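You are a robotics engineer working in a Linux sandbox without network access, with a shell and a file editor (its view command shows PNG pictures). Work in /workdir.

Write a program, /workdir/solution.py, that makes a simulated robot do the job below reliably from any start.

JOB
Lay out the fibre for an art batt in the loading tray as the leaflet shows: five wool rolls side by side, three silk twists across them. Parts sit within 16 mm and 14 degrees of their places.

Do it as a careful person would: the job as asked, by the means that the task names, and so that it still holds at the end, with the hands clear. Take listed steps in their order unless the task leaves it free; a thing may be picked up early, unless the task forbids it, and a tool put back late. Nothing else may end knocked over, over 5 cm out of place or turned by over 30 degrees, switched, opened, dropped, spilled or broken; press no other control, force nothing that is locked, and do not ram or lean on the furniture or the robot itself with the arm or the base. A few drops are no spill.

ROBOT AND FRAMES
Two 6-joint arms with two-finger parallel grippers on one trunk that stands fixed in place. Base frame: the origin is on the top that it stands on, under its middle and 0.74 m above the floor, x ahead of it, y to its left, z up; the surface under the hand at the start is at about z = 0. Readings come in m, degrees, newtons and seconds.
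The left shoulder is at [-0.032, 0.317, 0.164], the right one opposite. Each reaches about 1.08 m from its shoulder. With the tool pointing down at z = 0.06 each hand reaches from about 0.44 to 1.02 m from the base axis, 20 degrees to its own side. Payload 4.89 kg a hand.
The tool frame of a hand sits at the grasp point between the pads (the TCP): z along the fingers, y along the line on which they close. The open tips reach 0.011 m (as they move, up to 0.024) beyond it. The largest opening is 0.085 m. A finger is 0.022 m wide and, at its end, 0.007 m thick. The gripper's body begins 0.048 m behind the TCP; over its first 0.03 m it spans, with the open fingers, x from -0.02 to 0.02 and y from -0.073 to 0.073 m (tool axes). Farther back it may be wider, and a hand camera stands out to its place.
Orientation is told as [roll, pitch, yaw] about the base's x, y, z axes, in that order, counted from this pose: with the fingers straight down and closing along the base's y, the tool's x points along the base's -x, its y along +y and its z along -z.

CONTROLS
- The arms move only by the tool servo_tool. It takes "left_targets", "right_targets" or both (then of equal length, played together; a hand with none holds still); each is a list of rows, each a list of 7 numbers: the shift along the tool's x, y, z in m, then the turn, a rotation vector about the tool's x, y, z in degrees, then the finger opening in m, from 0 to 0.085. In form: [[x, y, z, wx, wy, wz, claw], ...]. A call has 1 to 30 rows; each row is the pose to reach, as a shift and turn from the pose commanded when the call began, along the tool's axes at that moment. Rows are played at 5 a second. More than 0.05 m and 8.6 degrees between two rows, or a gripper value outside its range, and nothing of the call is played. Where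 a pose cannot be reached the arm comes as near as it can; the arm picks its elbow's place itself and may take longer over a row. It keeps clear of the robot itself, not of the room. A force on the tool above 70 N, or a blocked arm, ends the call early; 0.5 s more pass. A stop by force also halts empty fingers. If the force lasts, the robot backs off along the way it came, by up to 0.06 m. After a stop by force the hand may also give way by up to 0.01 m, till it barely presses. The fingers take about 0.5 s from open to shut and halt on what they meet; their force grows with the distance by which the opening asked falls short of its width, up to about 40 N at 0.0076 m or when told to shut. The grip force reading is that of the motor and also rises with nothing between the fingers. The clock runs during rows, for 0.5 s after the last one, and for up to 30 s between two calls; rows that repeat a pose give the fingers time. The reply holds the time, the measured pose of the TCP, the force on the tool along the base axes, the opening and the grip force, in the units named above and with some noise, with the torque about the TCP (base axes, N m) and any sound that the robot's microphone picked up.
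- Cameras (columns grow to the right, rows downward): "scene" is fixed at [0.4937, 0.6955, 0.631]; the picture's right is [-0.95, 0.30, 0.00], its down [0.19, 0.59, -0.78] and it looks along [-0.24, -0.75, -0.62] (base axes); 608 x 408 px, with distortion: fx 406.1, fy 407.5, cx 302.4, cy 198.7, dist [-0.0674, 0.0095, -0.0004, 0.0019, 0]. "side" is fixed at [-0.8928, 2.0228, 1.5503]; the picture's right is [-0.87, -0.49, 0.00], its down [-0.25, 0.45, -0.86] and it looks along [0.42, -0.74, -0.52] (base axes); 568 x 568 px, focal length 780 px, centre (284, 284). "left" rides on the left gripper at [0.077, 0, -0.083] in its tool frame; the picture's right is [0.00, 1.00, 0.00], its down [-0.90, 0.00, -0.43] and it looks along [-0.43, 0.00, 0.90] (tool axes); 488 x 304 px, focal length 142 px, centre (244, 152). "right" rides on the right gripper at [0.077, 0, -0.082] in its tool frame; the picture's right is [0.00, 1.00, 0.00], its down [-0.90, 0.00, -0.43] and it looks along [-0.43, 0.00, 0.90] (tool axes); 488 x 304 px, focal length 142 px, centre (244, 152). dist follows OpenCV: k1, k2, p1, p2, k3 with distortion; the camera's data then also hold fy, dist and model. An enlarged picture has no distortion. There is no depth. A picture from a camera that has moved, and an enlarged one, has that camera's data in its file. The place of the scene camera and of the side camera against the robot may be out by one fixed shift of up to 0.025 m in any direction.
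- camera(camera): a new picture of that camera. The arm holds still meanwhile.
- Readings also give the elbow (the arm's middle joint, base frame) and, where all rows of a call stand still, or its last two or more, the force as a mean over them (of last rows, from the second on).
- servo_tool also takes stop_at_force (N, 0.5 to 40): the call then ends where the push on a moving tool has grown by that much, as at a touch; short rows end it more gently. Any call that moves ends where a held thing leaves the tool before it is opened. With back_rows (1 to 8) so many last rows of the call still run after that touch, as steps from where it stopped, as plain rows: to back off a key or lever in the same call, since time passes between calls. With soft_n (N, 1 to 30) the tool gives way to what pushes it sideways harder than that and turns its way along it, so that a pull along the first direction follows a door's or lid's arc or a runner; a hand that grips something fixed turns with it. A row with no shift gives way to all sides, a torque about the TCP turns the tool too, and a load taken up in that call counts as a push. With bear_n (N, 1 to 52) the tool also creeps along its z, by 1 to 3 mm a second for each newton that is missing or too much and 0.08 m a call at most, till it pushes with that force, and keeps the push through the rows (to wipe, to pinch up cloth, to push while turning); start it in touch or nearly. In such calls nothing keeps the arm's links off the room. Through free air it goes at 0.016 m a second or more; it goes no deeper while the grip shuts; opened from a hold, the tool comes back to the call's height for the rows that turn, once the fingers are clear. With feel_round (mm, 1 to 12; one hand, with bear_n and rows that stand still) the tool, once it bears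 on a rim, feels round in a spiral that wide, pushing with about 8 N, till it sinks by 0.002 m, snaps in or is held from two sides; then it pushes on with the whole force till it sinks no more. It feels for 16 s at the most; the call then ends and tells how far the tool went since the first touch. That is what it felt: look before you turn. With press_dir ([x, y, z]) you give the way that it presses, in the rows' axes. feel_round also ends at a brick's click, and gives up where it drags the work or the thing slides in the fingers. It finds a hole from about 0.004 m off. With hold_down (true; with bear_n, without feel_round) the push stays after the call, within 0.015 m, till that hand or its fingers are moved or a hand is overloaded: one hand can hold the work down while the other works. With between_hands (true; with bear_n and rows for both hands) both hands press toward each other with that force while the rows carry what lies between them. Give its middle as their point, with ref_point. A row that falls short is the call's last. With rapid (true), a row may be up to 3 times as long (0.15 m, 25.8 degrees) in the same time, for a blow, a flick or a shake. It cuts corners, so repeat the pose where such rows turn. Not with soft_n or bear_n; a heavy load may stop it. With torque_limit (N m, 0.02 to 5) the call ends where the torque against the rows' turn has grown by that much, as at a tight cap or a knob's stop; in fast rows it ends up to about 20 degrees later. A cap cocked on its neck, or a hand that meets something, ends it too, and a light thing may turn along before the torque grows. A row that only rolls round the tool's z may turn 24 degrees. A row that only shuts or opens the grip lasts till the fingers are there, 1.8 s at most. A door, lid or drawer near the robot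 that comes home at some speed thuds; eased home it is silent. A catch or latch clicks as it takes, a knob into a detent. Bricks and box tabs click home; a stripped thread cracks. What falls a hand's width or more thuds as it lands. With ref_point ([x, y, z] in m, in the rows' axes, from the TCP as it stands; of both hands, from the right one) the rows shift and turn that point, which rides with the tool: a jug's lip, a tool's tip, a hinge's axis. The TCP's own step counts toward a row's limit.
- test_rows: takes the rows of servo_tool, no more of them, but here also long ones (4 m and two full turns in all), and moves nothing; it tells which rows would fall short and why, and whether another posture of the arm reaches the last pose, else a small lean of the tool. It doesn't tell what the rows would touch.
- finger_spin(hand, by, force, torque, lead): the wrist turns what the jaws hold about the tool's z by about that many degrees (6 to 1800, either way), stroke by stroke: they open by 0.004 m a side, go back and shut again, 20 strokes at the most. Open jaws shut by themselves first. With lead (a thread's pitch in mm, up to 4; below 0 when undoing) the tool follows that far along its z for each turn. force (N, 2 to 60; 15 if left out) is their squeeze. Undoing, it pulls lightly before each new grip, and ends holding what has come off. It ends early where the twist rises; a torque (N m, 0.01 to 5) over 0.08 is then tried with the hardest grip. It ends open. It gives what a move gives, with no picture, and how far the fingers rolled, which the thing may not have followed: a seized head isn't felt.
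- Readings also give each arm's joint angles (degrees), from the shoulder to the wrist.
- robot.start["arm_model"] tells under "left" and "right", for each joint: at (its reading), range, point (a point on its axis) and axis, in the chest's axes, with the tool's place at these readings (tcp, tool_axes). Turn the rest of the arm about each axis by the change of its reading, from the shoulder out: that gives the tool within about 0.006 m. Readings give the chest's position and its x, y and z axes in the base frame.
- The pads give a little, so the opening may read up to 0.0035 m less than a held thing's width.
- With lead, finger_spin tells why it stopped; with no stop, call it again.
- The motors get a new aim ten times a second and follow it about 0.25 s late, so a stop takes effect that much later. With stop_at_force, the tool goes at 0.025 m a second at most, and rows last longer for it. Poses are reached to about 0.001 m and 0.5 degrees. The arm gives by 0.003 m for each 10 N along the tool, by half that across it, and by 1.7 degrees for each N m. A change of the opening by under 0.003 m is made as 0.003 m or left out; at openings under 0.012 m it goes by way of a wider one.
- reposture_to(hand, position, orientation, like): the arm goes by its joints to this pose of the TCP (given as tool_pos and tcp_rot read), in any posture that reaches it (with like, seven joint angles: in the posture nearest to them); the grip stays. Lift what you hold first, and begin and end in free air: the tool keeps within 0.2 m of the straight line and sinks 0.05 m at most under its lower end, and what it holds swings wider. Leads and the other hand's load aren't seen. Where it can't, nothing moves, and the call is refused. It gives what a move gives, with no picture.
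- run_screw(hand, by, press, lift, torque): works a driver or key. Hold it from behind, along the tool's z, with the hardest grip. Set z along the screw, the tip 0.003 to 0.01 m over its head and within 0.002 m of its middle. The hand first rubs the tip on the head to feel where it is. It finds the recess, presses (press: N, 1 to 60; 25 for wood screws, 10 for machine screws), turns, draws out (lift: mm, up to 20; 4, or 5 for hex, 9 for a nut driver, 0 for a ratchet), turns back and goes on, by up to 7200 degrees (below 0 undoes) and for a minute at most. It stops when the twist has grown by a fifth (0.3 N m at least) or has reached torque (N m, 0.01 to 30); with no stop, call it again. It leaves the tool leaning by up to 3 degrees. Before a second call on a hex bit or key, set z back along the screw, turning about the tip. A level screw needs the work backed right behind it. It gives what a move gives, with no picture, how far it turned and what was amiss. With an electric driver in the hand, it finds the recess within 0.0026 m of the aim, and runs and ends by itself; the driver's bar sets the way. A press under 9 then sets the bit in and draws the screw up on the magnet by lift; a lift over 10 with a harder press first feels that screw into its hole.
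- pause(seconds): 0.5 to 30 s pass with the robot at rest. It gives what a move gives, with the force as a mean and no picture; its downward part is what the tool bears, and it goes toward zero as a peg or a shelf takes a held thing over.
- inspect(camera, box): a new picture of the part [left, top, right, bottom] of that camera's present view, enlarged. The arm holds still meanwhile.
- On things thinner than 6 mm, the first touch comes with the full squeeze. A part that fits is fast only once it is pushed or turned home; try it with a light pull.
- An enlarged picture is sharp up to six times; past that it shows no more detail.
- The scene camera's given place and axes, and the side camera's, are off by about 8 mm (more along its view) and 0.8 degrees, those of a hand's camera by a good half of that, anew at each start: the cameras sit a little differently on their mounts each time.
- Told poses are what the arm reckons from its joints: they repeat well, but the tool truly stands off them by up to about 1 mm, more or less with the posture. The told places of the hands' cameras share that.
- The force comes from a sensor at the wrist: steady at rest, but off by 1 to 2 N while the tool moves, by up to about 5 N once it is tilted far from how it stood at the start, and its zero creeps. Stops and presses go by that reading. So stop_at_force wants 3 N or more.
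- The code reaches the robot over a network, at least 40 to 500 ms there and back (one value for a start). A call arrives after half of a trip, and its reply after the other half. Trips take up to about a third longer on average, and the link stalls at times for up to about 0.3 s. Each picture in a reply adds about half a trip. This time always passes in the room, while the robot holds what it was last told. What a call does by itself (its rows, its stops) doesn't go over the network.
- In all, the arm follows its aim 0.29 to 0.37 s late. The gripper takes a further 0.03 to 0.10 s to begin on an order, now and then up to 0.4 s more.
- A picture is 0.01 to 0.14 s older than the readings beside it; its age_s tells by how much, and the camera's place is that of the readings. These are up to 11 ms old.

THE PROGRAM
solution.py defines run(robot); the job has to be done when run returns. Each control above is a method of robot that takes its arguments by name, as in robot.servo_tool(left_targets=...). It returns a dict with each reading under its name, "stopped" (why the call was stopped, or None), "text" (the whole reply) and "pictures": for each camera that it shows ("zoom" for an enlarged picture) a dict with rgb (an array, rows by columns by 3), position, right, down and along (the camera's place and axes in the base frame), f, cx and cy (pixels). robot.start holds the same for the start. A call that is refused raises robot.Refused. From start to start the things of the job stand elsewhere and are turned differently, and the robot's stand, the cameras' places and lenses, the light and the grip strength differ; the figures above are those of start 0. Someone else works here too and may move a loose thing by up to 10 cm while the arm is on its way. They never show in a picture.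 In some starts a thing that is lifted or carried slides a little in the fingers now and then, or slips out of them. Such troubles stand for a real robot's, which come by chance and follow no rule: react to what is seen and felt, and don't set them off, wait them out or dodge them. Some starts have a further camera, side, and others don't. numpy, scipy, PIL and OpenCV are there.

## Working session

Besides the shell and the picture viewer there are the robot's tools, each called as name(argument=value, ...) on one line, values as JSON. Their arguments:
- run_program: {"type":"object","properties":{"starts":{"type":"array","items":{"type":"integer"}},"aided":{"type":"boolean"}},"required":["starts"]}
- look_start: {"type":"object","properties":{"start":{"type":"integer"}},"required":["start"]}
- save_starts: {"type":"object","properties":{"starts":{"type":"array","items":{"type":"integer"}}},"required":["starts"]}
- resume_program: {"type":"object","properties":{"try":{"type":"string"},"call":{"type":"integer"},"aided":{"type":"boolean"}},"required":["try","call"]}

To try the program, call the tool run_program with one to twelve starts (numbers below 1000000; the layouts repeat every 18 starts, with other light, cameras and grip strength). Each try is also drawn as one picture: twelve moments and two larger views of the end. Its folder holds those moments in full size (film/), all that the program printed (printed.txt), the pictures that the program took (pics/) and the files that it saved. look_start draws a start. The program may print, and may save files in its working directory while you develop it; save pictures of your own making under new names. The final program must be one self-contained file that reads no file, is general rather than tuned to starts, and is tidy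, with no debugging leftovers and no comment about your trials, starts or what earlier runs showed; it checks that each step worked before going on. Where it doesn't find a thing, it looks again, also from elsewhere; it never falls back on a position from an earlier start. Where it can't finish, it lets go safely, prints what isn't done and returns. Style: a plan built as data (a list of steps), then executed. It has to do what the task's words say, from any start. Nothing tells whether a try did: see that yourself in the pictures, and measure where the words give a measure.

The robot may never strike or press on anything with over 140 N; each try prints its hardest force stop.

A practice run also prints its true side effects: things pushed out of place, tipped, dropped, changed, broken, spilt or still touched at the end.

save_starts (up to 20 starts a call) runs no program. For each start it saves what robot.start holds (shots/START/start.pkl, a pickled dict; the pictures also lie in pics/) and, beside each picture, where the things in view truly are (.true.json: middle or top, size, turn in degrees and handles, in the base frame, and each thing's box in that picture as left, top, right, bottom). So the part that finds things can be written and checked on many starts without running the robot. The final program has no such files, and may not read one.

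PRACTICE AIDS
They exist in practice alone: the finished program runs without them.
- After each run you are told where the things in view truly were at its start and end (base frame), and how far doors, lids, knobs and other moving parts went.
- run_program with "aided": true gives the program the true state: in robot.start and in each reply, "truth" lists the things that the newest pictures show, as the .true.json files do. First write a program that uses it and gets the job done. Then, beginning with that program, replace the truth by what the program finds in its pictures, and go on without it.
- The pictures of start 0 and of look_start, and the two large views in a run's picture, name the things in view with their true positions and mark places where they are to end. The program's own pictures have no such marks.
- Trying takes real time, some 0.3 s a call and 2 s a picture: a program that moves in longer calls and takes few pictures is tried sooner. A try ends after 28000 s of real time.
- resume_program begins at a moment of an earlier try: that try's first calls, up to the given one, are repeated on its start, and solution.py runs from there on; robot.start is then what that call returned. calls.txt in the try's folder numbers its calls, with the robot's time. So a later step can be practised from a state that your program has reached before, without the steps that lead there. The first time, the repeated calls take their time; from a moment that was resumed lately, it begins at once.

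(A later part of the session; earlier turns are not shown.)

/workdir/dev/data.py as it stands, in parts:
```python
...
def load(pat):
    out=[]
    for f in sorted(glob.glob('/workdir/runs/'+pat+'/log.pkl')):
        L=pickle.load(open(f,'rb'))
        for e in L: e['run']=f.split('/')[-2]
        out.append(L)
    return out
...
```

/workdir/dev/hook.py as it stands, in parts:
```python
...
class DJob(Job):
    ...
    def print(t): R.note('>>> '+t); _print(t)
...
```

```bash
cd /workdir && cat src/c_eyes.py
```

```text
# ----------------------------------------------------------------------------- the pictures

# Colours as logarithms of red / green, blue / green and brightness, each counted from the
# table's in the same picture: the mean, the spread, and how much shade warms the hue.
MATERIALS = {
    "table": ((0.0, 0.0, -0.05), (0.035, 0.04, 0.25), 0.0),
    "grey": ((0.06, 0.1, 0.1), (0.025, 0.03, 0.22), 0.3),
    "white": ((0.11, 0.055, 0.5), (0.025, 0.035, 0.25), 0.7),
    "wood": ((0.41, -0.3, -0.15), (0.07, 0.11, 0.33), 0.0),
    "rim": ((0.29, -0.21, 0.3), (0.035, 0.06, 0.25), 0.7),
    "dark": ((0.08, 0.1, -1.2), (0.08, 0.09, 0.35), 0.0),
    "cap": ((-0.2, 0.25, 0.4), (0.1, 0.08, 0.3), 0.0),
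    "cream": ((0.19, -0.125, 0.33), (0.03, 0.04, 0.3), 1.0),
    "yellow": ((0.37, -1.0, -0.1), (0.09, 0.22, 0.3), 0.0),
    "orange": ((0.78, -0.8, -0.3), (0.13, 0.2, 0.3), 0.0),
    "red": ((1.15, -0.22, -0.7), (0.2, 0.15, 0.3), 0.0),
    "purple": ((0.5, 0.5, -0.55), (0.13, 0.13, 0.35), 0.0),
    "teal": ((-0.5, 0.02, -0.25), (0.2, 0.07, 0.3), 0.0),
    "pink": ((0.57, 0.23, 0.15), (0.18, 0.08, 0.3), 0.0),
    "blue": ((-0.15, 0.62, -0.3), (0.12, 0.16, 0.3), 0.0),
}
CODE = {name: code for code, name in enumerate(MATERIALS)}
UNSEEN = CODE["dark"]
# What may lie over a material, so that their border is no edge of its own.
COVERS = {name: [CODE[other] for other in LAYOUT if name == "wood" or LAYOUT[other].rest > LAYOUT[name].rest]
          for name in ("wood", *LAYOUT)}
CELL = 0.004
WHOLE_TABLE = (-0.08, 0.8, -0.8, 0.8)
RIM_HEIGHT = 0.013
FIBRE_TRAY_FLOOR = 0.006
TRAY_WALLS = [
    np.array([[side * x, y, z] for x in (0.107, 0.121)
              for y, z in ((-0.0925, 0.012), (-0.0925, 0.033), (0.055, 0.033), (0.0925, 0.02), (0.0925, 0.012))])
    for side in (-1, 1)
] + [np.array(list(itertools.product((-0.107, 0.107), (-0.0925, -0.0785), (0.012, 0.029))))]

Match = namedtuple("Match", "score x y yaw")
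Fit = namedtuple("Fit", "values share")


def sort_pixels(rgb):
    """The code of each pixel's material."""
    red, green, blue = np.moveaxis(np.log(cv2.GaussianBlur(rgb.astype(np.float32), (0, 0), 0.7) + 12), 2, 0)
    colour = np.stack([red - green, blue - green, (red + green + blue) / 3], axis=2)
    greenness = green - (red + blue) / 2
    table = (abs(greenness - 0.13) < 0.07) & (abs(colour[..., 0] + 0.15) < 0.14) & (colour[..., 2] > 4.1)
    if table.sum() < 500:
        raise Setback("a picture shows nothing of the table")
    colour -= np.median(colour[table], axis=0)
    trust = np.where(rgb[..., 0] > 250, 0.1, 1).astype(np.float32)
    costs = []
    for mean, spread, warming in MATERIALS.values():
        redness, blueness, light = np.moveaxis(colour - np.float32(mean), 2, 0)
        costs.append(trust * ((redness + 0.13 * warming * light) / spread[0]) ** 2 + (light / spread[2]) ** 2
                     + ((blueness - 0.2 * warming * light) / spread[1]) ** 2 + 2 * np.log(spread).sum())
    return np.argmin(costs, axis=0).astype(np.uint8)


def surface(shape, on_edge=False):
    """Points on a part's visible skin, in its own frame."""
    length, width, height = np.array(shape.looks)[[0, 2, 1] if on_edge else [0, 1, 2]]
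    bulge = np.radians([0, 20, 40, 60, 80])
    along = length / 2 - shape.taper * (1 - np.sin(bulge))
    around = np.radians(np.arange(0, 360, 22.5))
    return np.array([[end * x, girth * width / 2 * np.cos(a), girth * height / 2 * np.sin(a) + 0.001]
                     for end in (-1, 1) for x, girth in zip(along, np.cos(bulge)) for a in around])


def place_skin(values, points):
    """The values are a part's pose and by what share it looks stouter than its kind."""
    return values[:3] + points * [1 + values[5] / 6, 1 + values[5], 1 + values[5]] @ part_axes(values).T


class View:
    """A hand camera's picture; "mount" is the shift and turn of the camera from its told place."""

    def __init__(self, picture, mount):
        self.codes = sort_pixels(picture["rgb"])
        self.position = np.array(picture["position"])
        self.axes = np.array([picture[key] for key in ("right", "down", "along")]).T
        self.focal, self.centre = picture["f"], np.array([picture["cx"], picture["cy"]]) - 0.5
        self.mount = mount

    def project(self, points, mount=None):
        """The pixels of points; those behind the camera land far outside the picture."""
        mount = self.mount if mount is None else mount
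        local = ((points - self.position) @ self.axes - mount[:3]) @ cv2.Rodrigues(np.radians(mount[3:]))[0]
        return self.centre + self.focal * local[..., :2] / np.maximum(local[..., 2:], 1e-3)

    def read(self, pixels):
        column, row = np.moveaxis(np.rint(pixels).astype(int), -1, 0)
        inside = (column >= 0) & (column < self.codes.shape[1]) & (row >= 0) & (row < self.codes.shape[0])
        return np.where(inside, self.codes[row * inside, column * inside], UNSEEN)

    def from_above(self, area, height, cell=CELL):
        """A grid of points over the area (x from, to, y from, to) and the material seen at each."""
        x, y = np.meshgrid(np.arange(*area[:2], cell), np.arange(*area[2:], cell), indexing="ij")
        points = np.stack([x, y, np.full_like(x, height)], axis=2)
        return points, self.read(self.project(points))


def around(point, reach):
    return point[0] - reach, point[0] + reach, point[1] - reach, point[1] + reach


def best_match(points, mask, pattern, reach, yaws):
    """Where a pattern, a function of its own x and y that gives (inside, outside), suits the mask best."""
    steps = np.arange(-int(reach / CELL), int(reach / CELL) + 1) * CELL
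    grid = np.stack(np.meshgrid(steps, steps, indexing="ij"), axis=2)
    best = Match(0.0, 0.0, 0.0, 0.0)
    for yaw in yaws if mask.any() else ():
        inside, outside = pattern(*np.moveaxis(grid @ spin(yaw)[:2, :2], 2, 0))
        kernel = np.float32(inside / inside.sum() - outside / outside.sum())
        scores = cv2.filter2D(np.float32(mask), -1, kernel, borderType=cv2.BORDER_CONSTANT)
        at = np.unravel_index(scores.argmax(), scores.shape)
        best = max(best, Match(float(scores[at]), *points[at][:2], float(yaw)))
    return best


def part_pattern(shape):
    def pattern(x, y):
        beyond = np.hypot(np.maximum(abs(x) - (shape.length - shape.width) / 2, 0), y) - shape.width / 2
        return beyond < -0.002, (beyond > 0.005) & (beyond < 0.016)
    return pattern


def tray_pattern(x, y):
    beyond = np.maximum(abs(x) - 0.114, -0.0855 - y)
    walls = (abs(beyond) < 0.008) & (y < 0.0925)
    near = (abs(beyond) > 0.016) & (abs(beyond) < 0.028) & (y < 0.0925)
    return walls, near | (abs(x) < 0.135) & (abs(y - 0.11) < 0.01)


def leaflet_pattern(x, y):
    sheet = (x > 0) & (x < 0.024) & (abs(y) < 0.205)
    return sheet, (x > -0.02) & (x < 0.016) & (abs(y) < 0.25) & ((x < -0.003) | (abs(y) > 0.225))


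def find_edges(view, corners, draw, material, reach):
    """Searches across the outline of a convex body, drawn in pixels by draw, for its material's end.

    Gives the outline's points in the body's frame, their normals in the picture, the pixels
    found for them, and which of them were found and which were in sight.
    """
    pixels = draw(corners)
    ring = cv2.convexHull(np.float32(pixels), returnPoints=False)[:, 0]
    ring = np.r_[ring, ring[0]]
    sides = np.diff(pixels[ring], axis=0)
    walked = np.r_[0, np.cumsum(np.linalg.norm(sides, axis=1))]
    stations = np.linspace(0, walked[-1], 80, endpoint=False)
    points = np.stack([np.interp(stations, walked, column) for column in corners[ring].T], axis=1)
    normals = sides[np.searchsorted(walked, stations, side="right") - 1] @ [[0, -1], [1, 0]]
    normals /= np.linalg.norm(normals, axis=1, keepdims=True)
    scale = np.linalg.norm(np.ptp(pixels, axis=0)) / np.linalg.norm(np.ptp(corners, axis=0))
    offsets = np.linspace(-1, 1, 41) * np.clip(scale * (reach + 0.004), 5, 40)
    lines = draw(points)[:, None] + offsets[:, None] * normals[:, None]
    seen = view.read(lines)
    depth = int(20 * 0.004 / (reach + 0.004))
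    sums = np.cumsum(seen == CODE[material], axis=1)
    drops = (2 * sums[:, depth:-depth] - sums[:, :-2 * depth] - sums[:, 2 * depth:]) / depth
    best = np.argmax(drops - 0.3 * abs(np.linspace(-1, 1, drops.shape[1])), axis=1)
    rows, at = np.arange(len(best)), best + depth
    hidden = np.isin(seen, COVERS[material] + [UNSEEN])
    found = (drops[rows, best] > 0.55) & ~hidden[rows, at + depth]
    sighted = found | ~(hidden[:, 20 + depth] | hidden[:, 20 - depth])
    return points, normals, (lines[rows, at] + lines[rows, at + 1]) / 2, found, sighted


def fit_outlines(views, bodies, material, draw, start, spread):
    """Adjusts values, known to within the spread, till draw(values, view, body) lies on the edges.

    Also gives the share of the outlines in sight that fits, in the picture where it is least.
    """
    def misses(values, view, edges):
        points, normals, pixels, found = edges[:4]
        return dot(draw(values, view, points[found]) - pixels[found], normals[found])[:, 0]

    values = start = np.array(start, float)
    for reach in (0.016, 0.01, 0.006, 0.005):
        sightings = []
        for view in views:
            edges = [find_edges(view, body, partial(draw, values, view), material, reach) for body in bodies]
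            sightings.append((view, [np.concatenate(column) for column in zip(*edges)]))
        for softness in (reach * 400, reach * 300):
            errors = np.array([np.concatenate([misses(values + step, *sighting) for sighting in sightings])
                               for step in np.vstack([0 * start, np.diag(spread) / 100])])
            slopes = (errors[1:] - errors[0]) * 100
            weighted = slopes * 0.25 / (1 + (errors[0] / softness) ** 2)
            pull = weighted @ errors[0] + (values - start) / spread
            values = values - spread * np.linalg.solve(weighted @ slopes.T + np.eye(len(start)), pull)
    return Fit(values, min(np.sum(abs(misses(values, view, edges)) < 2.5) / max(edges[4].sum(), 30)
                           for view, edges in sightings))


def draw_part(values, view, points):
    return view.project(place_skin(values, points))


def draw_tray(values, view, points):
    """The values are the tray's pose and, while the camera is calibrated, its mount."""
    return view.project(from_tray(values, points), values[3:] if len(values) > 3 else None)


def best_of(views, material, area, height, pattern, reach, yaws, room):
    """The best match of a pattern in any of the pictures."""
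    matches = []
    for view in views:
        points, codes = view.from_above(area, height)
        mask = (codes == CODE[material]) & on_open_table(room, view.position, points)
        matches.append(best_match(points, mask, pattern, reach, yaws))
    return max(matches)


def on_open_table(room, eye, points):
    """Which points lie over the table and are not hidden from the eye by the leaflet."""
    def ahead(p):
        return room.leaflet_x + LEAFLET_LEAN * p[..., 2] - p[..., 0]

    x, y = points[..., 0], points[..., 1]
    share = ahead(eye) / np.maximum(ahead(eye) - ahead(points), 1e-6)
    hidden = (share < 1) & (abs(eye[1] + share * (y - eye[1]) - room.leaflet_y) < LEAFLET_WIDTH / 2 + 0.01)
    return (y > room.right) & (y < room.left) & (x < room.back) & ~hidden


def measure_room(views):
    """The table's edges and the leaflet's foot, from pictures that cover the table."""
    points = views[0].from_above(WHOLE_TABLE, 0.003)[0]
    codes = np.array([view.read(view.project(points)) for view in views])
    table = cv2.morphologyEx(np.uint8((codes == CODE["table"]).any(axis=0)), cv2.MORPH_OPEN, np.ones((5, 5)))
    _, patches, stats, _ = cv2.connectedComponentsWithStats(table)
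    x, y, _ = points[np.isin(patches, 1 + np.flatnonzero(stats[1:, cv2.CC_STAT_AREA] > 600))].T
    if not len(x):
        raise Setback("the table is not in sight")
    back = np.percentile(x, 99.9)
    paper = np.isin(codes, [CODE["white"], CODE["cream"]]).sum(axis=0) / np.maximum((codes != UNSEEN).sum(axis=0), 1)
    foot = best_match(points, paper * (points[..., 0] < back - 0.06), leaflet_pattern, 0.26, range(-12, 13, 3))
    if foot.score < 0.3:
        raise Setback("the leaflet is not in sight")
    return Room(np.percentile(y, 99.7), np.percentile(y, 0.3), back - 0.01, foot.x, foot.y)


def spot_tray(views, area, room):
    """A rough pose of the loading tray."""
    match = best_of(views, "wood", area, 0.026, tray_pattern, 0.19, range(0, 360, 4), room)
    if match.score < 0.25:
        raise Setback("the loading tray is not in sight")
    return np.array(match[1:])


def fit_tray(views, last, room):
    """The tray's pose, where it was last or wherever near there it suits the pictures better."""
    fit_from = partial(fit_outlines, views, TRAY_WALLS, "wood", draw_tray, spread=np.array([0.02, 0.02, 10]))
    fit = fit_from(last)
    with suppress(Setback):
        moved = fit_from(spot_tray(views[-1:], around(last, 0.3), room))
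        fit = moved if moved.share > fit.share + 0.05 else fit
    if fit.share < 0.35:
        raise Setback("the loading tray cannot be made out")
    return fit.values


def fit_mount(views, tray):
    """The tray's pose and the camera's mount that agree with pictures from different sides."""
    spread = np.array([0.02, 0.02, 10, 0.005, 0.005, 0.008, 0.5, 0.5, 0.5])
    return fit_outlines(views, TRAY_WALLS, "wood", draw_tray, np.r_[tray, 0, 0, 0, 0, 0, 0], spread)


def spot_part(views, name, area, height, room):
    """A rough pose of the part from the picture that shows it best, or None."""
    pattern = part_pattern(LAYOUT[name].shape)
    match = best_of(views, name, area, height, pattern, 0.104, range(0, 180, 6), room)
    return np.array([match.x, match.y, height, match.yaw, 0.0]) if match.score > 0.3 else None


def fit_part(views, name, guess, tray):
    """The part's pose from pictures taken side by side, or None; level where it lies on a known height."""
    shape = LAYOUT[name].shape
    fit_from = partial(fit_outlines, views, [surface(shape)], name, draw_part)
    fit = Fit(None, 0.0)
    for slide in (0, -0.025, 0.025):
        if fit.share < 0.8:
            start = np.r_[shifted(guess, part_axes(guess)[:, 0] * slide), 0]
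            fit = max(fit_from(start, np.array([0.02, 0.02, 0.02, 10, 10, 0.06])), fit, key=lambda fit: fit.share)
    x, y, z, yaw, slope, stout = fit.values
    floors = (TRAY_FLOOR, TRAY_FLOOR + ROLL.height) if near_tray(tray, fit.values, 0) else (0, FIBRE_TRAY_FLOOR)
    level = min(np.array(floors) + shape.height / 2, key=lambda height: abs(height - z))
    if abs(z - level) < 0.008 and abs(slope) < 7:
        flat = fit_from([x, y, level, yaw, 0, stout], np.array([0.02, 0.02, 1e-5, 10, 1e-3, 0.06]))
        fit = flat if flat.share > fit.share - 0.1 else fit
    return fit.values[:5] if fit.share > 0.5 and fit.values[2] > shape.height / 2 - 0.003 else None


def fit_held(view, tool, load, width):
    """The pose of the held part in the tool's frame, or None."""
    def draw(values, view, points):
        return view.project(tool[:3] + place_skin(values, points) @ tool_axes(tool).T)

    def cover(values):
        line = share[:, None] * [shape.looks[0], 0, 0]
        return (view.read(draw(values, view, line)) == CODE[load.name]) @ np.where(abs(share) < 0.5, 1, -1)

    shape, share = LAYOUT[load.name].shape, np.linspace(-0.64, 0.64, 65)
    slides = sorted(np.arange(-0.06, 0.061, 0.005), key=abs)
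    guess = max((np.r_[shifted(load.pose, part_axes(load.pose)[:, 0] * slide), 0] for slide in slides), key=cover)
    skin = surface(shape, on_edge=width < (shape.width + shape.height) / 2)
    fit = fit_outlines([view], [skin], load.name, draw, guess, np.array([0.02, 0.001, 0.001, 1, 5, 0.06]))
    return fit.values[:5] if fit.share > 0.5 else None


def find_rims(view, part):
    """Points on top of the fibre trays' rims near a part."""
    points, codes = view.from_above(around(part, 0.11), RIM_HEIGHT, cell=0.001)
    rims = np.uint8(np.isin(codes, [CODE["rim"], CODE["wood"]]))
    return points[cv2.morphologyEx(rims, cv2.MORPH_OPEN, np.ones((3, 3))) > 0]
```

```bash
cd /workdir && cat src/d_grasp.py src/e_job.py dev/hook.py
```

```text
# ------------------------------------------------------------------------------- the grasps

LEANS = (0, -10, 10, -20, 20, -30, 30, -40, 40)
OFFSETS = (0.0, -0.015, 0.015, -0.03, 0.03, -0.045, 0.045)

# "gaps" are the free widths beside the part, on the tool's +y and -y side.
Grasp = namedtuple("Grasp", "cost hand pose opening load gaps")


def place_of(name, tray):
    place = LAYOUT[name]
    middle = from_tray(tray, [place.x, place.y, place.rest + place.shape.height / 2])
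    return np.r_[middle, tray[2] + place.turn, 0]


def apart(name, pose, other_name, other_pose):
    """The gap between two parts as seen from above; below zero where they overlap."""
    flat = np.array([1.0, 1.0, 0.0])
    distance = to_segment(np.linspace(*ends(name, pose) * flat, 15), *ends(other_name, other_pose) * flat).min()
    return distance - (LAYOUT[name].shape.width + LAYOUT[other_name].shape.width) / 2


def top_points(name, pose):
    """Points along a part's back and flanks."""
    shape = LAYOUT[name].shape
    along = np.linspace(-0.5, 0.5, 41) * shape.length
    girth = np.sqrt(1 - np.maximum(1 - (shape.length / 2 - abs(along)) / shape.taper, 0) ** 2)
    points = [np.c_[along, girth * shape.width / 2 * np.cos(a), girth * shape.height / 2 * np.sin(a)]
              for a in np.radians(np.arange(0, 181, 30))]
    return pose[:3] + np.vstack(points) @ part_axes(pose).T


def wall_points(tray):
    """Points on top of the loading tray's walls and along the lip of its floor."""
    x, y = (grid.ravel() for grid in np.meshgrid(np.linspace(-0.121, 0.121, 70), np.linspace(-0.0925, 0.0925, 54)))
    z = np.select([abs(x) > 0.106, y < -0.078], [np.interp(y, [0.055, 0.0925], [0.034, 0.02]), 0.03], TRAY_FLOOR)
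    return from_tray(tray, np.c_[x, y, z][(z > TRAY_FLOOR) | (y > 0.088)])


def side_gaps(shape, point, yaw, obstacles):
    """The free width for a finger on each side of a part, at a point of its axis."""
    x, y, z = ((obstacles - point) @ spin(yaw)).T
    in_the_way = (abs(x) < FINGER_WIDTH / 2 + 0.006) & (z > -shape.sink - 0.001)
    return np.array([np.min(side * y[in_the_way & (side * y > 0)], initial=0.06) - shape.width / 2 for side in (1, -1)])


def holding_pose(load, goal, yaw, pitch):
    """The tool pose of that yaw and pitch that brings the middle of the load to the goal."""
    pose = np.array([0, 0, 0, yaw, 0, pitch], float)
    return shifted(pose, goal[:3] - tool_axes(pose) @ load.pose[:3])


def grasps_for(name, part, obstacles, hand):
    """Ways to take a part across its width, each costed by how far it is from the plainest."""
    shape = LAYOUT[name].shape
    for flip, offset in itertools.product((1, -1), OFFSETS):
        yaw, slope = part[3] + 90 * (1 - flip), flip * part[4]
        point = part[:3] + offset * part_axes([0, 0, 0, yaw, slope])[:, 0]
        gaps = side_gaps(shape, point, yaw, obstacles)
        slack = np.clip(gaps - FINGER_THICKNESS - 0.002, 0.0015, 0.01)
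        centre = point + spin(yaw)[:, 1] * (slack[0] - slack[1]) / 2
        crowding = np.interp(gaps, [0, 0.008, 0.013, 0.021], [14, 9, 2, 0]).sum()
        for lean, roll in itertools.product(LEANS, (0, -8, 8)):
            pose = np.array([0, 0, 0, yaw, roll, lean - slope], float)
            axes = tool_axes(pose)
            corner = (FINGER_WIDTH * abs(axes[2, 0]) * 0.9 + (shape.width + slack.sum()) * abs(axes[2, 1]) * 0.7) / 2
            beyond = tip_reach(shape.width) - (shape.sink - corner) / -axes[2, 2]
            pose[:3] = centre - beyond * axes[:, 2]
            held = np.r_[(part[:3] - point) @ axes * [1, 0, 1] + [0, 0, beyond], 0, lean]
            cost = crowding + abs(lean) / 10 + abs(offset) / 0.015 + abs(roll) * 0.8
            yield Grasp(cost, hand, pose, shape.width + slack.sum(), Load(name, held), gaps)


def setting_down(hand, load, goal, other_pose, room, near_yaw):
    """The pose in which to set the load down at the goal, as level as there is room for, or None."""
    for share in (1.0, 0.75, 0.5, 0.25, 0.0):
        poses = [unwound(hand, holding_pose(load, goal, goal[3] + turn, share * load.pose[4])) for turn in (0, 180)]
        gaps = [clearance(hand, [pose, lifted(pose, False)], other_pose, room, load).min() for pose in poses]
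        gap, pose = max(zip(gaps, poses), key=lambda pair: min(pair[0], 0.03) - abs(pair[1][3] - near_yaw) * 2e-5)
        if gap > MARGIN:
            return pose
    return None


def choose_grasp(name, part, obstacles, goal, room, hands, rejected):
    """The cheapest grasp for which the arm has room both at the part and at the goal."""
    ranked = []
    for hand in hands:
        grasps = [grasp for grasp in grasps_for(name, part, obstacles, hand) if kind_of(grasp) not in rejected]
        gap = partial(clearance, hand, other_pose=parked(OTHER[hand]), room=room)
        over = np.maximum(*[gap([lifted(grasp.pose, leaning) for grasp in grasps]) for leaning in (False, True)])
        gaps = np.minimum(gap([grasp.pose for grasp in grasps]), over)
        extra = np.interp(gaps, [MARGIN, 0.02, 0.04], [8, 2, 0]) + np.interp(SIDE[hand] * part[1], [-0.3, 0.1], [3, 0])
        ranked += [grasp._replace(cost=grasp.cost + more) for grasp, more, free in zip(grasps, extra, gaps)
                   if free > MARGIN]
    for grasp in sorted(ranked, key=lambda grasp: grasp.cost)[:200]:
        if setting_down(grasp.hand, grasp.load, goal, parked(OTHER[grasp.hand]), room, 0.0) is not None:
            return grasp._replace(pose=unwound(grasp.hand, grasp.pose))
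    raise Setback(f"no hand has room to take the {name} part")


def kind_of(grasp):
    """What sets a grasp apart for the arm: the hand, the quarter that it faces and its lean."""
    return grasp.hand, round(wrap(grasp.pose[3]) / 90) % 4, round(grasp.load.pose[4])


# -------------------------------------------------------------------------------- the steps

MOST_SETBACKS, MOST_MOVES = 10, 24
# Where a hand looks from to see the table, as for the left one: first always, then if need be.
OUTLOOKS = [(0.33, 0.27, 0.3, 0, 0, 0), (0.29, 0.03, 0.3, 0, 0, 25)]
FURTHER_OUTLOOKS = [(0.42, 0.36, 0.38, 0, 0, 20), (0.42, 0.1, 0.34, 0, 0, 5), (0.22, 0.0, 0.22, 0, 0, 30)]


class Job:
    """What is known of the table, and the steps of the plan."""

    def __init__(self, robot):
        self.robot = robot
        self.arms = Arms(robot)
        self.mounts = {hand: np.zeros(6) for hand in SIDE}
        self.hand = "right"
        self.overview = []
        self.tray = None
        self.parts = {}
        self.vacated = {}
        self.laid = set()
        self.checked = True
        self.rejected = {name: set() for name in LAYOUT}

    def attempt(self, step, *arguments):
        """Repeats a step till it tells that it is done."""
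        setbacks = 0
        for _ in range(MOST_MOVES):
            try:
                if getattr(self, step)(*arguments):
                    return
            except (Setback, self.robot.Refused) as setback:
                print(f"{step}: {setback}")
                self.arms.withdraw(self.hand)
                setbacks += 1
                if setbacks == MOST_SETBACKS:
                    break
        raise Unfinished(" ".join((step, *arguments)))

    # Looking

    def take_turn(self, hand):
        """Gets the other arm out of this one's way."""
        idle = OTHER[hand]
        if np.abs(self.arms.aim[idle] - parked(idle))[:3].max() > 0.01:
            self.hand = idle
            self.arms.travel(idle, parked(idle))
        self.hand = hand

    def look(self):
        return View(self.robot.camera(camera=self.hand)["pictures"][self.hand], self.mounts[self.hand])

    def look_from(self, choices):
        """Takes a picture from the first of these poses that has room."""
        for pose in choices:
            if self.arms.gap(self.hand, pose)[0] > MARGIN:
                self.arms.travel(self.hand, pose)
                return self.look()
        raise Setback(f"the {self.hand} hand has no room to look")

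    def survey(self, outlooks=OUTLOOKS):
        """Looks over the whole table with both hands."""
        self.overview = []
        for hand in (OTHER[self.hand], self.hand) if self.tray is None else (self.hand, OTHER[self.hand]):
            self.take_turn(hand)
            for outlook in outlooks:
                pose = np.array(outlook) * [1, SIDE[hand], 1, SIDE[hand], SIDE[hand], 1]
                if self.arms.gap(hand, pose)[0] > MARGIN:
                    self.overview.append(self.look_from([pose]))
        self.read_overview()
        return True

    def read_overview(self):
        self.arms.room = room = measure_room(self.overview)
        self.tray = spot_tray(self.overview, WHOLE_TABLE, room)
        for name, place in LAYOUT.items():
            if name not in self.laid:
                height = FIBRE_TRAY_FLOOR + place.shape.height / 2
                self.parts[name] = spot_part(self.overview, name, WHOLE_TABLE, height, room)

    def over_tray(self, yaw, height, across=0.0):
        """Poses from which a camera sees the whole tray, the nearest to that yaw first."""
        for turn, ahead in itertools.product((0, 20, -20, 45, -45), (0.035, 0.0)):
            yield np.r_[np.r_[self.tray[:2], height] + spin(yaw + turn) @ [ahead, across, 0], yaw + turn, 0, 0]

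    def track_tray(self, views):
        """Finds the tray anew; what lies in it has gone along with it."""
        tray = fit_tray(views, self.tray, self.arms.room)
        for name in self.laid:
            if self.parts[name] is not None:
                x, y, z, yaw, slope = self.parts[name]
                self.parts[name] = np.r_[from_tray(tray, to_tray(self.tray, [x, y, z])), yaw + tray[2] - self.tray[2], slope]
        self.tray = tray

    def calibrate(self, hand):
        """Learns how the hand's camera truly sits, from pictures of the tray from two sides."""
        self.take_turn(hand)
        middle = posture(hand, np.r_[self.tray[:2], 0.17, 0, 0, 0]).spin[0]
        views = []
        for turn, height in ((-75, 0.18), (75, 0.18), (75, 0.12)):
            views.append(self.look_from(self.over_tray(middle + turn, height)))
            self.tray = spot_tray(views[-1:], around(self.tray, 0.3), self.arms.room)
        fit = fit_mount(views, self.tray)
        if fit.share < 0.5:
            raise Setback(f"the {hand} camera's pictures of the tray disagree")
        self.mounts[hand][:] = fit.values[3:]
        self.read_overview()
        self.tray = fit.values[:3]
        return True

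    def sight(self, name, views):
        """The part's pose from pictures of where it was last seen, or None."""
        last = self.parts[name]
        rough = None if last is None else spot_part(views, name, around(last, 0.22), last[2], self.arms.room)
        return None if rough is None else fit_part(views, name, rough, self.tray)

    def search(self, name):
        """Looks for a part all over the table, if need be also from further places."""
        self.checked = False
        for outlooks in (OUTLOOKS, OUTLOOKS + FURTHER_OUTLOOKS):
            self.survey(outlooks)
            if self.parts[name] is not None:
                return
        raise Setback(f"the {name} part is nowhere in sight")

    def check_tray(self):
        """Looks at what lies in and about the tray, and notes which parts are in their places."""
        facing = self.arms.aim[self.hand][3]
        yaw = min((self.tray[2] + 90, self.tray[2] - 90), key=lambda yaw: abs(wrap(yaw - facing)))
        views = [self.look_from(itertools.chain(self.over_tray(yaw, 0.16, across), self.over_tray(yaw + 180, 0.16, across)))
                 for across in (-0.035, 0.035)]
        self.track_tray(views)
        self.laid = set()
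        for name in LAYOUT:
            rough = spot_part(views, name, around(self.tray, 0.24), place_of(name, self.tray)[2], self.arms.room)
            pose = None if rough is None else fit_part(views, name, rough, self.tray)
            if pose is not None:
                self.parts[name] = pose
                if self.in_place(name):
                    self.laid.add(name)
        self.checked = True

    def in_place(self, name):
        """Whether the part is well within the job's limits; one under others is left sooner."""
        miss = self.parts[name] - place_of(name, self.tray)
        shift, turn = (0.013, 11) if self.lying_on(name) else (0.01, 8)
        level = abs(miss[2]) < 0.01 and abs(miss[4]) < 11
        return level and np.hypot(*miss[:2]) < shift and abs(wrap(miss[3], 180)) < turn

    def others(self, name):
        return [(other, pose) for other, pose in self.parts.items() if other != name and pose is not None]

    def lying_on(self, name):
        pose = self.parts[name]
        return [other for other, above in self.others(name)
                if above[2] > pose[2] + 0.008 and apart(name, pose, other, above) < -0.004]

    # Handling

    def plan_grasp(self, name, goal, hands, rims):
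        obstacles = [rims, wall_points(self.tray)] + [top_points(*other) for other in self.others(name)]
        return choose_grasp(name, self.parts[name], np.vstack(obstacles), goal, self.arms.room, hands, self.rejected[name])

    def approach(self, name, goal):
        """Brings an open hand over the part; gives the grasp that two pictures from there agree on."""
        arms = self.arms
        grasp = self.plan_grasp(name, goal, SIDE, np.empty((0, 3)))
        self.take_turn(grasp.hand)
        for _ in range(3):
            arms.opening[self.hand] = grasp.opening
            over = arms.over(self.hand, grasp.pose)
            across, back = tool_axes(over)[:, 1], -tool_axes(over)[:, 2]
            try:
                views = [self.look_from(shifted(over, across * side + back * rise) for side, rise in itertools.product(
                    (0.06, -0.06, 0.04, -0.04, 0.02, -0.02, 0), (0.03, 0.01))), self.look_from([over])]
            except Setback:
                self.rejected[name].add(kind_of(grasp))
                raise
            pose = self.sight(name, views)
            if pose is None:
                pose = self.sight(name, views[1:])
                if pose is None:
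                    self.parts[name] = None
                    raise Setback(f"the {name} part is not where it was")
                self.parts[name] = pose
                grasp = self.plan_grasp(name, goal, SIDE, np.empty((0, 3)))
                self.take_turn(grasp.hand)
                continue
            self.parts[name] = pose
            for other, _ in self.others(name):
                seen = self.sight(other, views)
                self.parts[other] = self.parts[other] if seen is None else seen
            rims = find_rims(views[-1], pose)
            rims = rims[to_segment(rims, *ends(name, pose)) > LAYOUT[name].shape.width / 2 + 0.001]
            grasp = self.plan_grasp(name, goal, SIDE, rims)
            if grasp.hand == self.hand and np.linalg.norm(arms.over(self.hand, grasp.pose)[:3] - over[:3]) < 0.05:
                return grasp
            self.take_turn(grasp.hand)
        raise Setback(f"the {name} part cannot be made out")

    def pick(self, name, goal):
        arms, shape = self.arms, LAYOUT[name].shape
        grasp = self.approach(name, goal)
        arms.opening[self.hand] = grasp.opening
        arms.travel(self.hand, arms.over(self.hand, grasp.pose))
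        if near_tray(self.tray, self.parts[name], 0.05):
            self.checked = False
        if arms.descend(self.hand, grasp.pose) > shape.sink:
            self.nudge(grasp)
            raise Setback(f"a finger found no room beside the {name} part")
        arms.grip(self.hand, shape.grip)
        if not arms.holds(self.hand):
            arms.grip(self.hand, grasp.opening)
            raise Setback(f"the fingers missed the {name} part")
        self.vacated.setdefault(name, self.parts[name])
        self.laid.discard(name)
        arms.load[self.hand] = grasp.load
        arms.rise(self.hand)

    def nudge(self, grasp):
        """Draws the part away from what stopped the finger beside it."""
        if grasp.gaps.min() < FINGER_THICKNESS + 0.004 and grasp.gaps.max() > 0.03:
            away = spin(grasp.pose[3])[:, 1] * np.sign(grasp.gaps[0] - grasp.gaps[1])
            self.arms.feel(self.hand, shifted(self.arms.aim[self.hand], away * 0.022 + UP * 0.0005), 0.022)

    def check_load(self):
        """Makes sure that the part is still held, and sees how it lies between the fingers."""
        arms, load = self.arms, self.arms.load[self.hand]
        if not arms.holds(self.hand):
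            raise Setback(f"the {load.name} part has slipped out")
        view = self.look()
        pose = fit_held(view, arms.pose(self.hand), load, arms.readings[self.hand + "_width"])
        if pose is not None:
            arms.load[self.hand] = Load(load.name, pose)
        return view

    def put(self, goal):
        """Sets the held part down at the pose that goal() gives; it may move with the tray."""
        arms, hand = self.arms, self.hand
        name = arms.load[hand].name
        self.check_load()
        self.checked = False
        for _ in range(5):
            pose = setting_down(hand, arms.load[hand], goal(), arms.aim[OTHER[hand]], arms.room, arms.aim[hand][3])
            if pose is None:
                raise Setback(f"the {hand} hand has no room to set the {name} part down")
            over = lifted(pose, False)
            if np.linalg.norm(over[:3] - arms.aim[hand][:3]) < 0.012 and np.abs(over - arms.aim[hand])[3:].max() < 6:
                break
            arms.travel(hand, over)
            view = self.check_load()
            if near_tray(self.tray, over, 0.03):
                self.track_tray([view])
        short = arms.descend(hand, pose)
        if short > 0.016 and arms.holds(hand):
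            self.parts[name] = None
            raise Setback(f"something is in the way of the {name} part")
        arms.release(hand)
        self.parts[name] = goal()

    def spare_place(self, name):
        """A spot, left by some part, where this one can wait."""
        for owner, pose in self.vacated.items():
            spot = np.r_[pose[:2], pose[2] + (LAYOUT[name].shape.height - LAYOUT[owner].shape.height) / 2, pose[3], 0]
            free = all(apart(name, spot, *other) > 0.012 for other in self.others(name))
            if free and not near_tray(self.tray, spot, 0.09):
                return spot
        raise Setback(f"there is no spare place for the {name} part")

    def in_the_way(self, name):
        """The parts that lie on this one or on its place, and twists that would keep a roll from it."""
        goal = place_of(name, self.tray)
        found = [other for other, pose in self.others(name) if apart(name, goal, other, pose) < -0.006
                 and (other not in self.laid or LAYOUT[other].rest > LAYOUT[name].rest)]
        return found + (self.lying_on(name) if self.parts[name] is not None else [])

    def next_to_move(self, name):
        """The topmost part that keeps this one from its place, or else this one."""
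        blockers = self.in_the_way(name)
        while blockers:
            name = max(blockers, key=lambda other: self.parts[other][2])
            blockers = self.lying_on(name)
        return name

    def lay(self, name):
        """One move towards having this part, and all before it, in place; tells when they are."""
        load = self.arms.load[self.hand]
        if not (self.checked or load):
            self.check_tray()
        order = list(LAYOUT)
        due = next((part for part in order[:order.index(name) + 1] if part not in self.laid), None)
        if due is None and not load:
            return True
        moved = load.name if load else self.next_to_move(due)
        if not load and self.parts[moved] is None:
            self.search(moved)
            return False
        spot = None if moved == due and not self.in_the_way(due) else self.spare_place(moved)

        def goal():
            return place_of(moved, self.tray) if spot is None else spot

        if not load:
            self.pick(moved, goal())
        self.put(goal)
        return False

    def review(self):
        """Looks at the whole layout once more, and takes the hands away."""
        self.checked = False
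        if not self.lay(list(LAYOUT)[-1]):
            return False
        self.take_turn(OTHER[self.hand])
        self.take_turn(OTHER[self.hand])
        return True

    def give_up(self):
        """Sets down what is held, right where the hand is, and takes the hands away."""
        try:
            if self.arms.load[self.hand]:
                self.arms.descend(self.hand, np.r_[self.arms.aim[self.hand][:2], 0.02, self.arms.aim[self.hand][3:]])
                self.arms.release(self.hand)
            self.take_turn(OTHER[self.hand])
        except (Setback, self.robot.Refused) as setback:
            print(f"while letting go: {setback}")


def run(robot):
    job = Job(robot)
    try:
        for step in PLAN:
            job.attempt(*step)
    except Unfinished as step:
        job.give_up()
        print(f"Stopped at '{step}'. Not in place: {', '.join(name for name in LAYOUT if name not in job.laid) or 'none'}.")
    else:
        print("All eight parts lie in their places.")


import pickle as _pk, sys as _sys
class Rec:
    def __init__(s,robot):
        Rec.me=s; s._r=robot; s.start=robot.start; s.Refused=robot.Refused; s.T={}; s.log=[]; s.last=robot.start; s._upd(robot.start); s.job=None; s.n=0
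    def _upd(s,r):
        now={t['name'].split()[0]:t for t in (r.get('truth') or [])}; s.T.update(now); return now
    def __getattr__(s,n):
        f=getattr(s._r,n)
        def g(**k):
            r=f(**k); s.n+=1
            if 'left_tool_pos' in r: s.last=r
            if r.get('stopped'): s.note('stop %s'%r['stopped'][:130])
            if n=='test_rows' and 'short' in r['text']: s.note('test '+r['text'][:200])
            if n=='camera':
                now=s._upd(r); c=k['camera']; fr=_sys._getframe(); st=[]
                while fr: st.append(fr.f_code.co_name); fr=fr.f_back
                tag=next((t for t in st if t in('survey','calibrate','check_tray','approach','check_load')),'?')
                s.log.append(dict(tag=tag,cam=c,n=s.n,pic=r['pictures'][c],truth=dict(s.T),fresh=list(now),mount=s.job.mounts[c].copy(),load=s.job.arms.load[c] and tuple(s.job.arms.load[c]),read={a:b for a,b in s.last.items() if a not in('pictures','truth','text','arm_model')}))
            return r
        return g
    def note(s,t): s.notes.append('[%d p%d t%.0f] %s'%(s.n,len(s.log),s.last['time_s'],t))
    notes=[]
def _err(R,name,p):
    if name not in R.T or p is None: return ''
    t=R.T[name]; d=(p[:3]-t['centre'])@spin(t['yaw'])*1e3
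    return 'err(%.1f %.1f %.1f|%.1f sl%.1f/%s)'%(*d,wrap(p[3]-t['yaw'],180),p[4],t.get('tilt'))
class DJob(Job):
    def approach(s,name,goal):
        g=Job.approach(s,name,goal); R=s.robot
        R.note('grasp %s %s at %s c%.1f yaw%.0f roll%.0f pitch%.0f off%.0f gaps%s %s'%(name,g.hand,s.parts[name][:3].round(3),g.cost,*g.pose[3:],g.load.pose[0]*1e3,(g.gaps*1e3).astype(int),_err(R,name,s.parts[name]))); return g
    def check_load(s):
        R=s.robot; a=s.arms; old=a.load[s.hand]; v=Job.check_load(s); L=a.load[s.hand]; t=a.pose(s.hand)
        w=np.r_[t[:3]+tool_axes(t)@L.pose[:3],t[3],L.pose[4]-t[5]]
        R.note('  held %s w%.4f %s %s %s'%(L.name,a.readings[s.hand+'_width'],(L.pose*[1e3,1e3,1e3,1,1]).round(1),'' if L is not old else 'NOFIT',_err(R,L.name,w))); return v
    def check_tray(s):
        Job.check_tray(s); R=s.robot; o=[]
        for n,p in s.parts.items():
            if p is not None and np.abs(to_tray(s.tray,p[:3])).max()<.13:
                m=p-place_of(n,s.tray); o.append('%s%s(%.0f %.0f %.0f|%.0f)'%(n[:2],'' if n in s.laid else '!',*(m[:3]@spin(s.tray[2])*1e3),wrap(m[3],180)))
        R.note('  check '+' '.join(o))
_descend=Arms.descend
def _desc(s,h,g):
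    r=_descend(s,h,g); s.robot.note('  descend short %.1f'%(r*1e3)); return r
Arms.descend=_desc
_run=run; _print=print
def run(robot):
    global Job,print
    R=Rec(robot); R.notes=[]; J=Job
    def mk(r):
        global Job
        Job=J; R.job=DJob(r); return R.job
    Job=mk
    def print(t): R.note('>>> '+t); _print(t)
    try: _run(R)
    finally:
        Job=J; open('notes.txt','w').write('\n'.join(R.notes)+'\n'); _pk.dump(R.log,open('log.pkl','wb'))
```

```bash
cd /workdir && ls runs | tail -12; cat runs/010_*37*/notes.txt | cut -c1-200 | tail -70
```

```text
008_start36
008_start37
009_start36
009_start37
009_start38
009_start39
010_start36
010_start37
010_start38
010_start39
010_start40
010_start41
[154 p32 t187]   descend short 8.0
[162 p34 t193]   check cr(-5 -1 0|-0) ye(-5 1 -0|-1) or(-3 0 -0|-2) re(-2 2 -0|-1)
[170 p36 t202] grasp purple left at [0.326 0.255 0.019] c0.0 yaw6 roll0 pitch0 off0 gaps[43 43] err(-0.6 -0.3 -0.0|-0.2 sl-0.0/0)
[176 p36 t211]   descend short 0.4
[179 p37 t215]   held purple w0.0341 [-1.2 -0.8 19.8  0.1  0.2]  err(0.8 -0.1 0.8|0.0 sl0.3/1)
[182 p38 t218]   held purple w0.0341 [-1.4 -0.4 19.7 -0.1 -1.4]  err(0.8 -1.0 1.3|-0.3 sl-1.7/1)
[186 p38 t224] stop stopped in row 12 (left hand): the force on the tool changed by as much as was asked; the commanded pose now lies on the row's lin
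[186 p38 t224]   descend short 5.6
[194 p40 t230]   check cr(-4 -2 0|-0) ye(-5 0 -0|-0) or(-2 -1 0|-1) re(-6 1 0|0) pu(2 0 0|-0)
[200 p42 t236] grasp teal left at [ 0.302 -0.365  0.014] c3.0 yaw92 roll0 pitch0 off0 gaps[49 49] err(0.0 0.2 -0.0|0.1 sl-0.0/0)
[206 p42 t244]   descend short -0.2
[207 p42 t247] stop stopped in row 2 (left hand): the held thing left the tool; the commanded pose is now the measured one
[209 p43 t248]   held teal w0.0141 [ 2.3  0.  19.2 -0.2  3.6]  err(2.4 0.2 -0.3|0.0 sl3.3/0)
[212 p44 t253]   held teal w0.0141 [ 2.3 -0.7 19.6 -0.4  4.7]  err(2.4 0.2 -1.4|-0.2 sl1.1/3)
[216 p44 t259]   descend short 0.7
[224 p46 t267]   check cr(-4 -3 0|0) ye(-4 -0 0|-0) or(-3 -1 -0|-1) re(-6 1 0|1) pu(2 1 0|1) te(-1 0 0|-0)
[230 p48 t272] grasp pink left at [0.087 0.215 0.01 ] c2.0 yaw-95 roll0 pitch23 off0 gaps[49 49] err(-2.3 0.8 2.4|-0.4 sl2.8/0)
[236 p48 t280]   descend short -0.2
[239 p49 t283]   held pink w0.0141 [ 2.2 -0.2 22.8  0.1 21.8]  err(-0.5 -0.1 3.2|-0.3 sl-1.0/0)
[242 p50 t287]   held pink w0.0141 [ 3.6 -0.7 23.   0.  20.8]  err(0.5 0.6 3.8|0.2 sl-1.4/1)
[246 p50 t292] stop stopped in row 12 (left hand): the force on the tool changed by as much as was asked; the commanded pose now lies on the row's lin
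[246 p50 t292]   descend short 3.8
[254 p52 t300]   check cr(-4 -2 0|-0) ye(-5 0 -0|-0) or(-3 -1 0|-2) re(-7 1 0|0) pu(2 -0 0|-0) te(-2 0 0|-0) pi(-1 1 0|-1)
[262 p54 t310] grasp blue right at [ 0.174 -0.346  0.014] c18.6 yaw91 roll0 pitch40 off23 gaps[49  2] err(-0.9 1.3 6.0|-0.6 sl0.0/0)
[268 p54 t317] stop stopped in row 12 (right hand): the force on the tool changed by as much as was asked; the commanded pose now lies on the row's li
[268 p54 t317]   descend short 4.3
[269 p54 t319] stop stopped in row 2 (right hand): the held thing left the tool; the commanded pose is now the measured one
[270 p54 t321] >>> lay: the blue part has slipped out
[276 p56 t324] grasp blue right at [ 0.163 -0.344  0.008] c8.0 yaw93 roll0 pitch40 off23 gaps[49 15] err(-0.5 0.2 0.0|0.0 sl-0.0/0)
[282 p56 t333] stop stopped in row 13 (right hand): the force on the tool changed by as much as was asked; the commanded pose now lies on the row's li
[282 p56 t333]   descend short 2.4
[283 p56 t335] stop stopped in row 2 (right hand): the held thing left the tool; the commanded pose is now the measured one
[284 p56 t336] >>> lay: the fingers missed the blue part
[291 p58 t341] grasp blue right at [ 0.162 -0.345  0.008] c7.0 yaw95 roll0 pitch40 off34 gaps[49 49] err(-1.0 0.4 0.0|0.1 sl-0.0/0)
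[297 p58 t349] stop stopped in row 12 (right hand): the force on the tool changed by as much as was asked; the commanded pose now lies on the row's li
[297 p58 t349]   descend short 2.1
[299 p58 t353] >>> lay: the fingers missed the blue part
[306 p60 t358] grasp blue right at [ 0.161 -0.346  0.008] c7.0 yaw95 roll0 pitch40 off34 gaps[49 49] err(-0.7 -0.1 0.0|-0.1 sl-0.0/0)
[312 p60 t366] stop stopped in row 12 (right hand): the force on the tool changed by as much as was asked; the commanded pose now lies on the row's li
[312 p60 t366]   descend short 2.0
[313 p60 t368] stop stopped in row 2 (right hand): the held thing left the tool; the commanded pose is now the measured one
[314 p60 t370] >>> lay: the fingers missed the blue part
[321 p62 t374] grasp blue right at [ 0.16  -0.346  0.008] c7.0 yaw95 roll0 pitch40 off34 gaps[49 49] err(-1.1 -0.2 -0.0|0.7 sl-0.0/0)
[327 p62 t382] stop stopped in row 12 (right hand): the force on the tool changed by as much as was asked; the commanded pose now lies on the row's li
[327 p62 t382]   descend short 2.0
[328 p62 t385] stop stopped in row 2 (right hand): the held thing left the tool; the commanded pose is now the measured one
[329 p62 t386] >>> lay: the fingers missed the blue part
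[336 p64 t391] grasp blue right at [ 0.16  -0.347  0.008] c7.0 yaw95 roll0 pitch40 off34 gaps[49 49] err(-0.7 0.3 0.0|0.1 sl-0.0/0)
[342 p64 t399]   descend short 0.5
[343 p64 t401] stop stopped in row 2 (right hand): the held thing left the tool; the commanded pose is now the measured one
[344 p64 t403] >>> lay: the fingers missed the blue part
[351 p66 t408] grasp blue right at [ 0.16  -0.347  0.008] c7.0 yaw95 roll0 pitch40 off34 gaps[49 49] err(-1.3 0.6 0.0|0.4 sl-0.0/0)
[357 p66 t416]   descend short 0.3
[359 p66 t420] >>> lay: the fingers missed the blue part
[366 p68 t424] grasp blue right at [ 0.159 -0.347  0.008] c7.0 yaw95 roll0 pitch40 off34 gaps[49 21] err(-0.1 0.6 0.0|0.5 sl-0.0/0)
[372 p68 t432]   descend short -0.4
[373 p68 t434] stop stopped in row 2 (right hand): the held thing left the tool; the commanded pose is now the measured one
[374 p68 t436] >>> lay: the fingers missed the blue part
[381 p70 t440] grasp blue right at [ 0.159 -0.348  0.008] c7.1 yaw96 roll0 pitch40 off34 gaps[49 49] err(-0.6 0.4 0.0|0.7 sl-0.0/0)
[387 p70 t448]   descend short 0.1
[388 p70 t451] stop stopped in row 2 (right hand): the held thing left the tool; the commanded pose is now the measured one
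[389 p70 t452] >>> lay: the fingers missed the blue part
[396 p72 t457] grasp blue right at [ 0.159 -0.348  0.008] c7.2 yaw96 roll0 pitch40 off34 gaps[49 49] err(-0.3 0.2 0.0|0.4 sl-0.0/0)
[402 p72 t466]   descend short -0.3
[405 p73 t468]   held blue w0.0141 [32.3  1.  54.7 -0.6 37. ]  err(1.2 0.5 -1.8|0.4 sl-2.8/0)
[408 p74 t472]   held blue w0.0141 [28.5  1.6 54.7 -0.4 34.8]  err(4.4 2.1 -3.8|-0.1 sl-2.3/3)
[412 p74 t477]   descend short 0.2
[422 p76 t491]   check cr(-5 -3 0|0) ye(-5 -1 -0|-0) or(-3 -1 -0|-1) re(-6 1 -0|1) pu(1 1 0|-0) te(-2 -0 0|-0) pi(-2 1 0|-0) bl(-2 -1 0|0)
[428 p78 t495]   check cr(-5 -3 0|0) ye(-5 -0 0|-0) or(-3 -0 -0|-1) re(-7 2 1|1) pu(2 1 0|-0) te(-2 0 0|-0) pi(-2 1 0|-1) bl(-2 -1 0|1)
[430 p78 t500] >>> All eight parts lie in their places.
```

```bash
cd /workdir && sed -n '280,290p;356,361p' runs/010_start37/calls.txt | cut -c1-400; python - <<'E'
import pickle
L=pickle.load(open('runs/010_start37/log.pkl','rb'))
for i in (56,58,60,62,72,73):
    e=L[i]; print(e['tag'],e['n'],e['truth'].get('blue'), e['read']['right_width'], e['read']['right_grasp_force'])
E
```

```text
280 328.9 s servo_tool
281 329.1 s test_rows
282 332.8 s servo_tool
283 334.8 s servo_tool
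284 336.2 s servo_tool
285 337.8 s servo_tool
286 338.0 s test_rows
287 339.4 s servo_tool
288 339.5 s camera
289 339.8 s test_rows
290 341.0 s servo_tool
356 412.2 s test_rows
357 415.8 s servo_tool
358 418.1 s servo_tool
359 419.5 s servo_tool
360 421.1 s servo_tool
361 421.3 s test_rows
approach 288 {'name': 'blue silk twist', 'centre': [0.162, -0.344, 0.008], 'size': [0.168, 0.02, 0.016], 'yaw': 95.0, 'tilt': 0, 'foot_top_z': [0.0, 0.016]} 0.0405 0.1
approach 303 {'name': 'blue silk twist', 'centre': [0.161, -0.345, 0.008], 'size': [0.168, 0.02, 0.016], 'yaw': 95.0, 'tilt': 0, 'foot_top_z': [0.0, 0.016]} 0.04 0.0
approach 318 {'name': 'blue silk twist', 'centre': [0.16, -0.345, 0.008], 'size': [0.168, 0.02, 0.016], 'yaw': 94.0, 'tilt': 0, 'foot_top_z': [0.0, 0.016]} 0.0405 0.0
approach 333 {'name': 'blue silk twist', 'centre': [0.16, -0.346, 0.008], 'size': [0.168, 0.02, 0.016], 'yaw': 95.0, 'tilt': 0, 'foot_top_z': [0.0, 0.016]} 0.0405 0.1
check_load 405 {'name': 'blue silk twist', 'centre': [0.158, -0.348, 0.083], 'size': [0.168, 0.02, 0.016], 'yaw': 96.0, 'tilt': 0, 'foot_top_z': [0.075, 0.091]} 0.0141 6.5
check_load 408 {'name': 'blue silk twist', 'centre': [0.308, -0.097, 0.08], 'size': [0.168, 0.02, 0.016], 'yaw': 157.0, 'tilt': 3, 'foot_top_z': [0.068, 0.092]} 0.0141 6.4
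```

```bash
cd /workdir && python - <<'E'
import pickle
L=pickle.load(open('runs/010_start37/log.pkl','rb'))
for e in L:
    if e['tag']=='check_load': c=e['cam']; print(e['n'],e['load'][0], e['read'][c+'_width'], e['read'][c+'_grasp_force'], e['truth'][e['load'][0]].get('tilt'), e['truth'][e['load'][0]].get('foot_top_z'))
E
cat > solution.py <<'E'
def run(robot):
    print(robot.start['right_tool_pos'], robot.start['right_width'])
    for w in (0.03,0.024,0.02,0.017,0.014,0.011,0.008,0.005,0.0):
        r=robot.servo_tool(right_targets=[[0,0,0,0,0,0,w]]*4)
        print(w, r['right_width'], r['right_grasp_force'], r['right_force'], r['stopped'])
        if w in (0.02,0.014,0.008,0.0):
            p=robot.inspect(camera='right',box=[184,120,304,240])
            print([t for t in p.get('truth',[]) if 'blue' in t['name']])
    r=robot.servo_tool(right_targets=[[0,0,-0.02,0,0,0,0],[0,0,-0.04,0,0,0,0]])
    print(r['right_width'], r['right_grasp_force'], r['right_force'], r['stopped'])
    p=robot.camera(camera='right')
    print([t for t in p.get('truth',[]) if 'blue' in t['name']])
    r=robot.servo_tool(right_targets=[[0,0,0.02,0,0,0,0],[0,0,0.038,0,0,0,0]])
    r=robot.servo_tool(right_targets=[[0,0,0,0,0,0,0.04]]*2)
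    r=robot.servo_tool(right_targets=[[0,0,-0.04,0,0,0,0.04]]*2)
    p=robot.camera(camera='right')
    print([t for t in p.get('truth',[]) if 'blue' in t['name']])
E
```

```text
51 cream 0.0341 30.7 1 [0.068, 0.095]
54 cream 0.0341 30.4 1 [0.066, 0.095]
83 yellow 0.0341 31.1 0 [0.069, 0.095]
86 yellow 0.0341 30.7 2 [0.066, 0.096]
115 orange 0.0341 30.8 0 [0.07, 0.096]
118 orange 0.0341 31.1 1 [0.068, 0.095]
147 red 0.0343 31.1 2 [0.069, 0.097]
150 red 0.0343 30.6 2 [0.07, 0.099]
179 purple 0.0341 30.8 1 [0.068, 0.095]
182 purple 0.0341 30.9 1 [0.068, 0.096]
209 teal 0.0141 5.5 0 [0.075, 0.091]
212 teal 0.0141 6.1 3 [0.071, 0.097]
239 pink 0.0141 6.3 0 [0.071, 0.087]
242 pink 0.0141 6.0 1 [0.068, 0.087]
405 blue 0.0141 6.5 0 [0.075, 0.091]
408 blue 0.0141 6.4 3 [0.068, 0.092]
```

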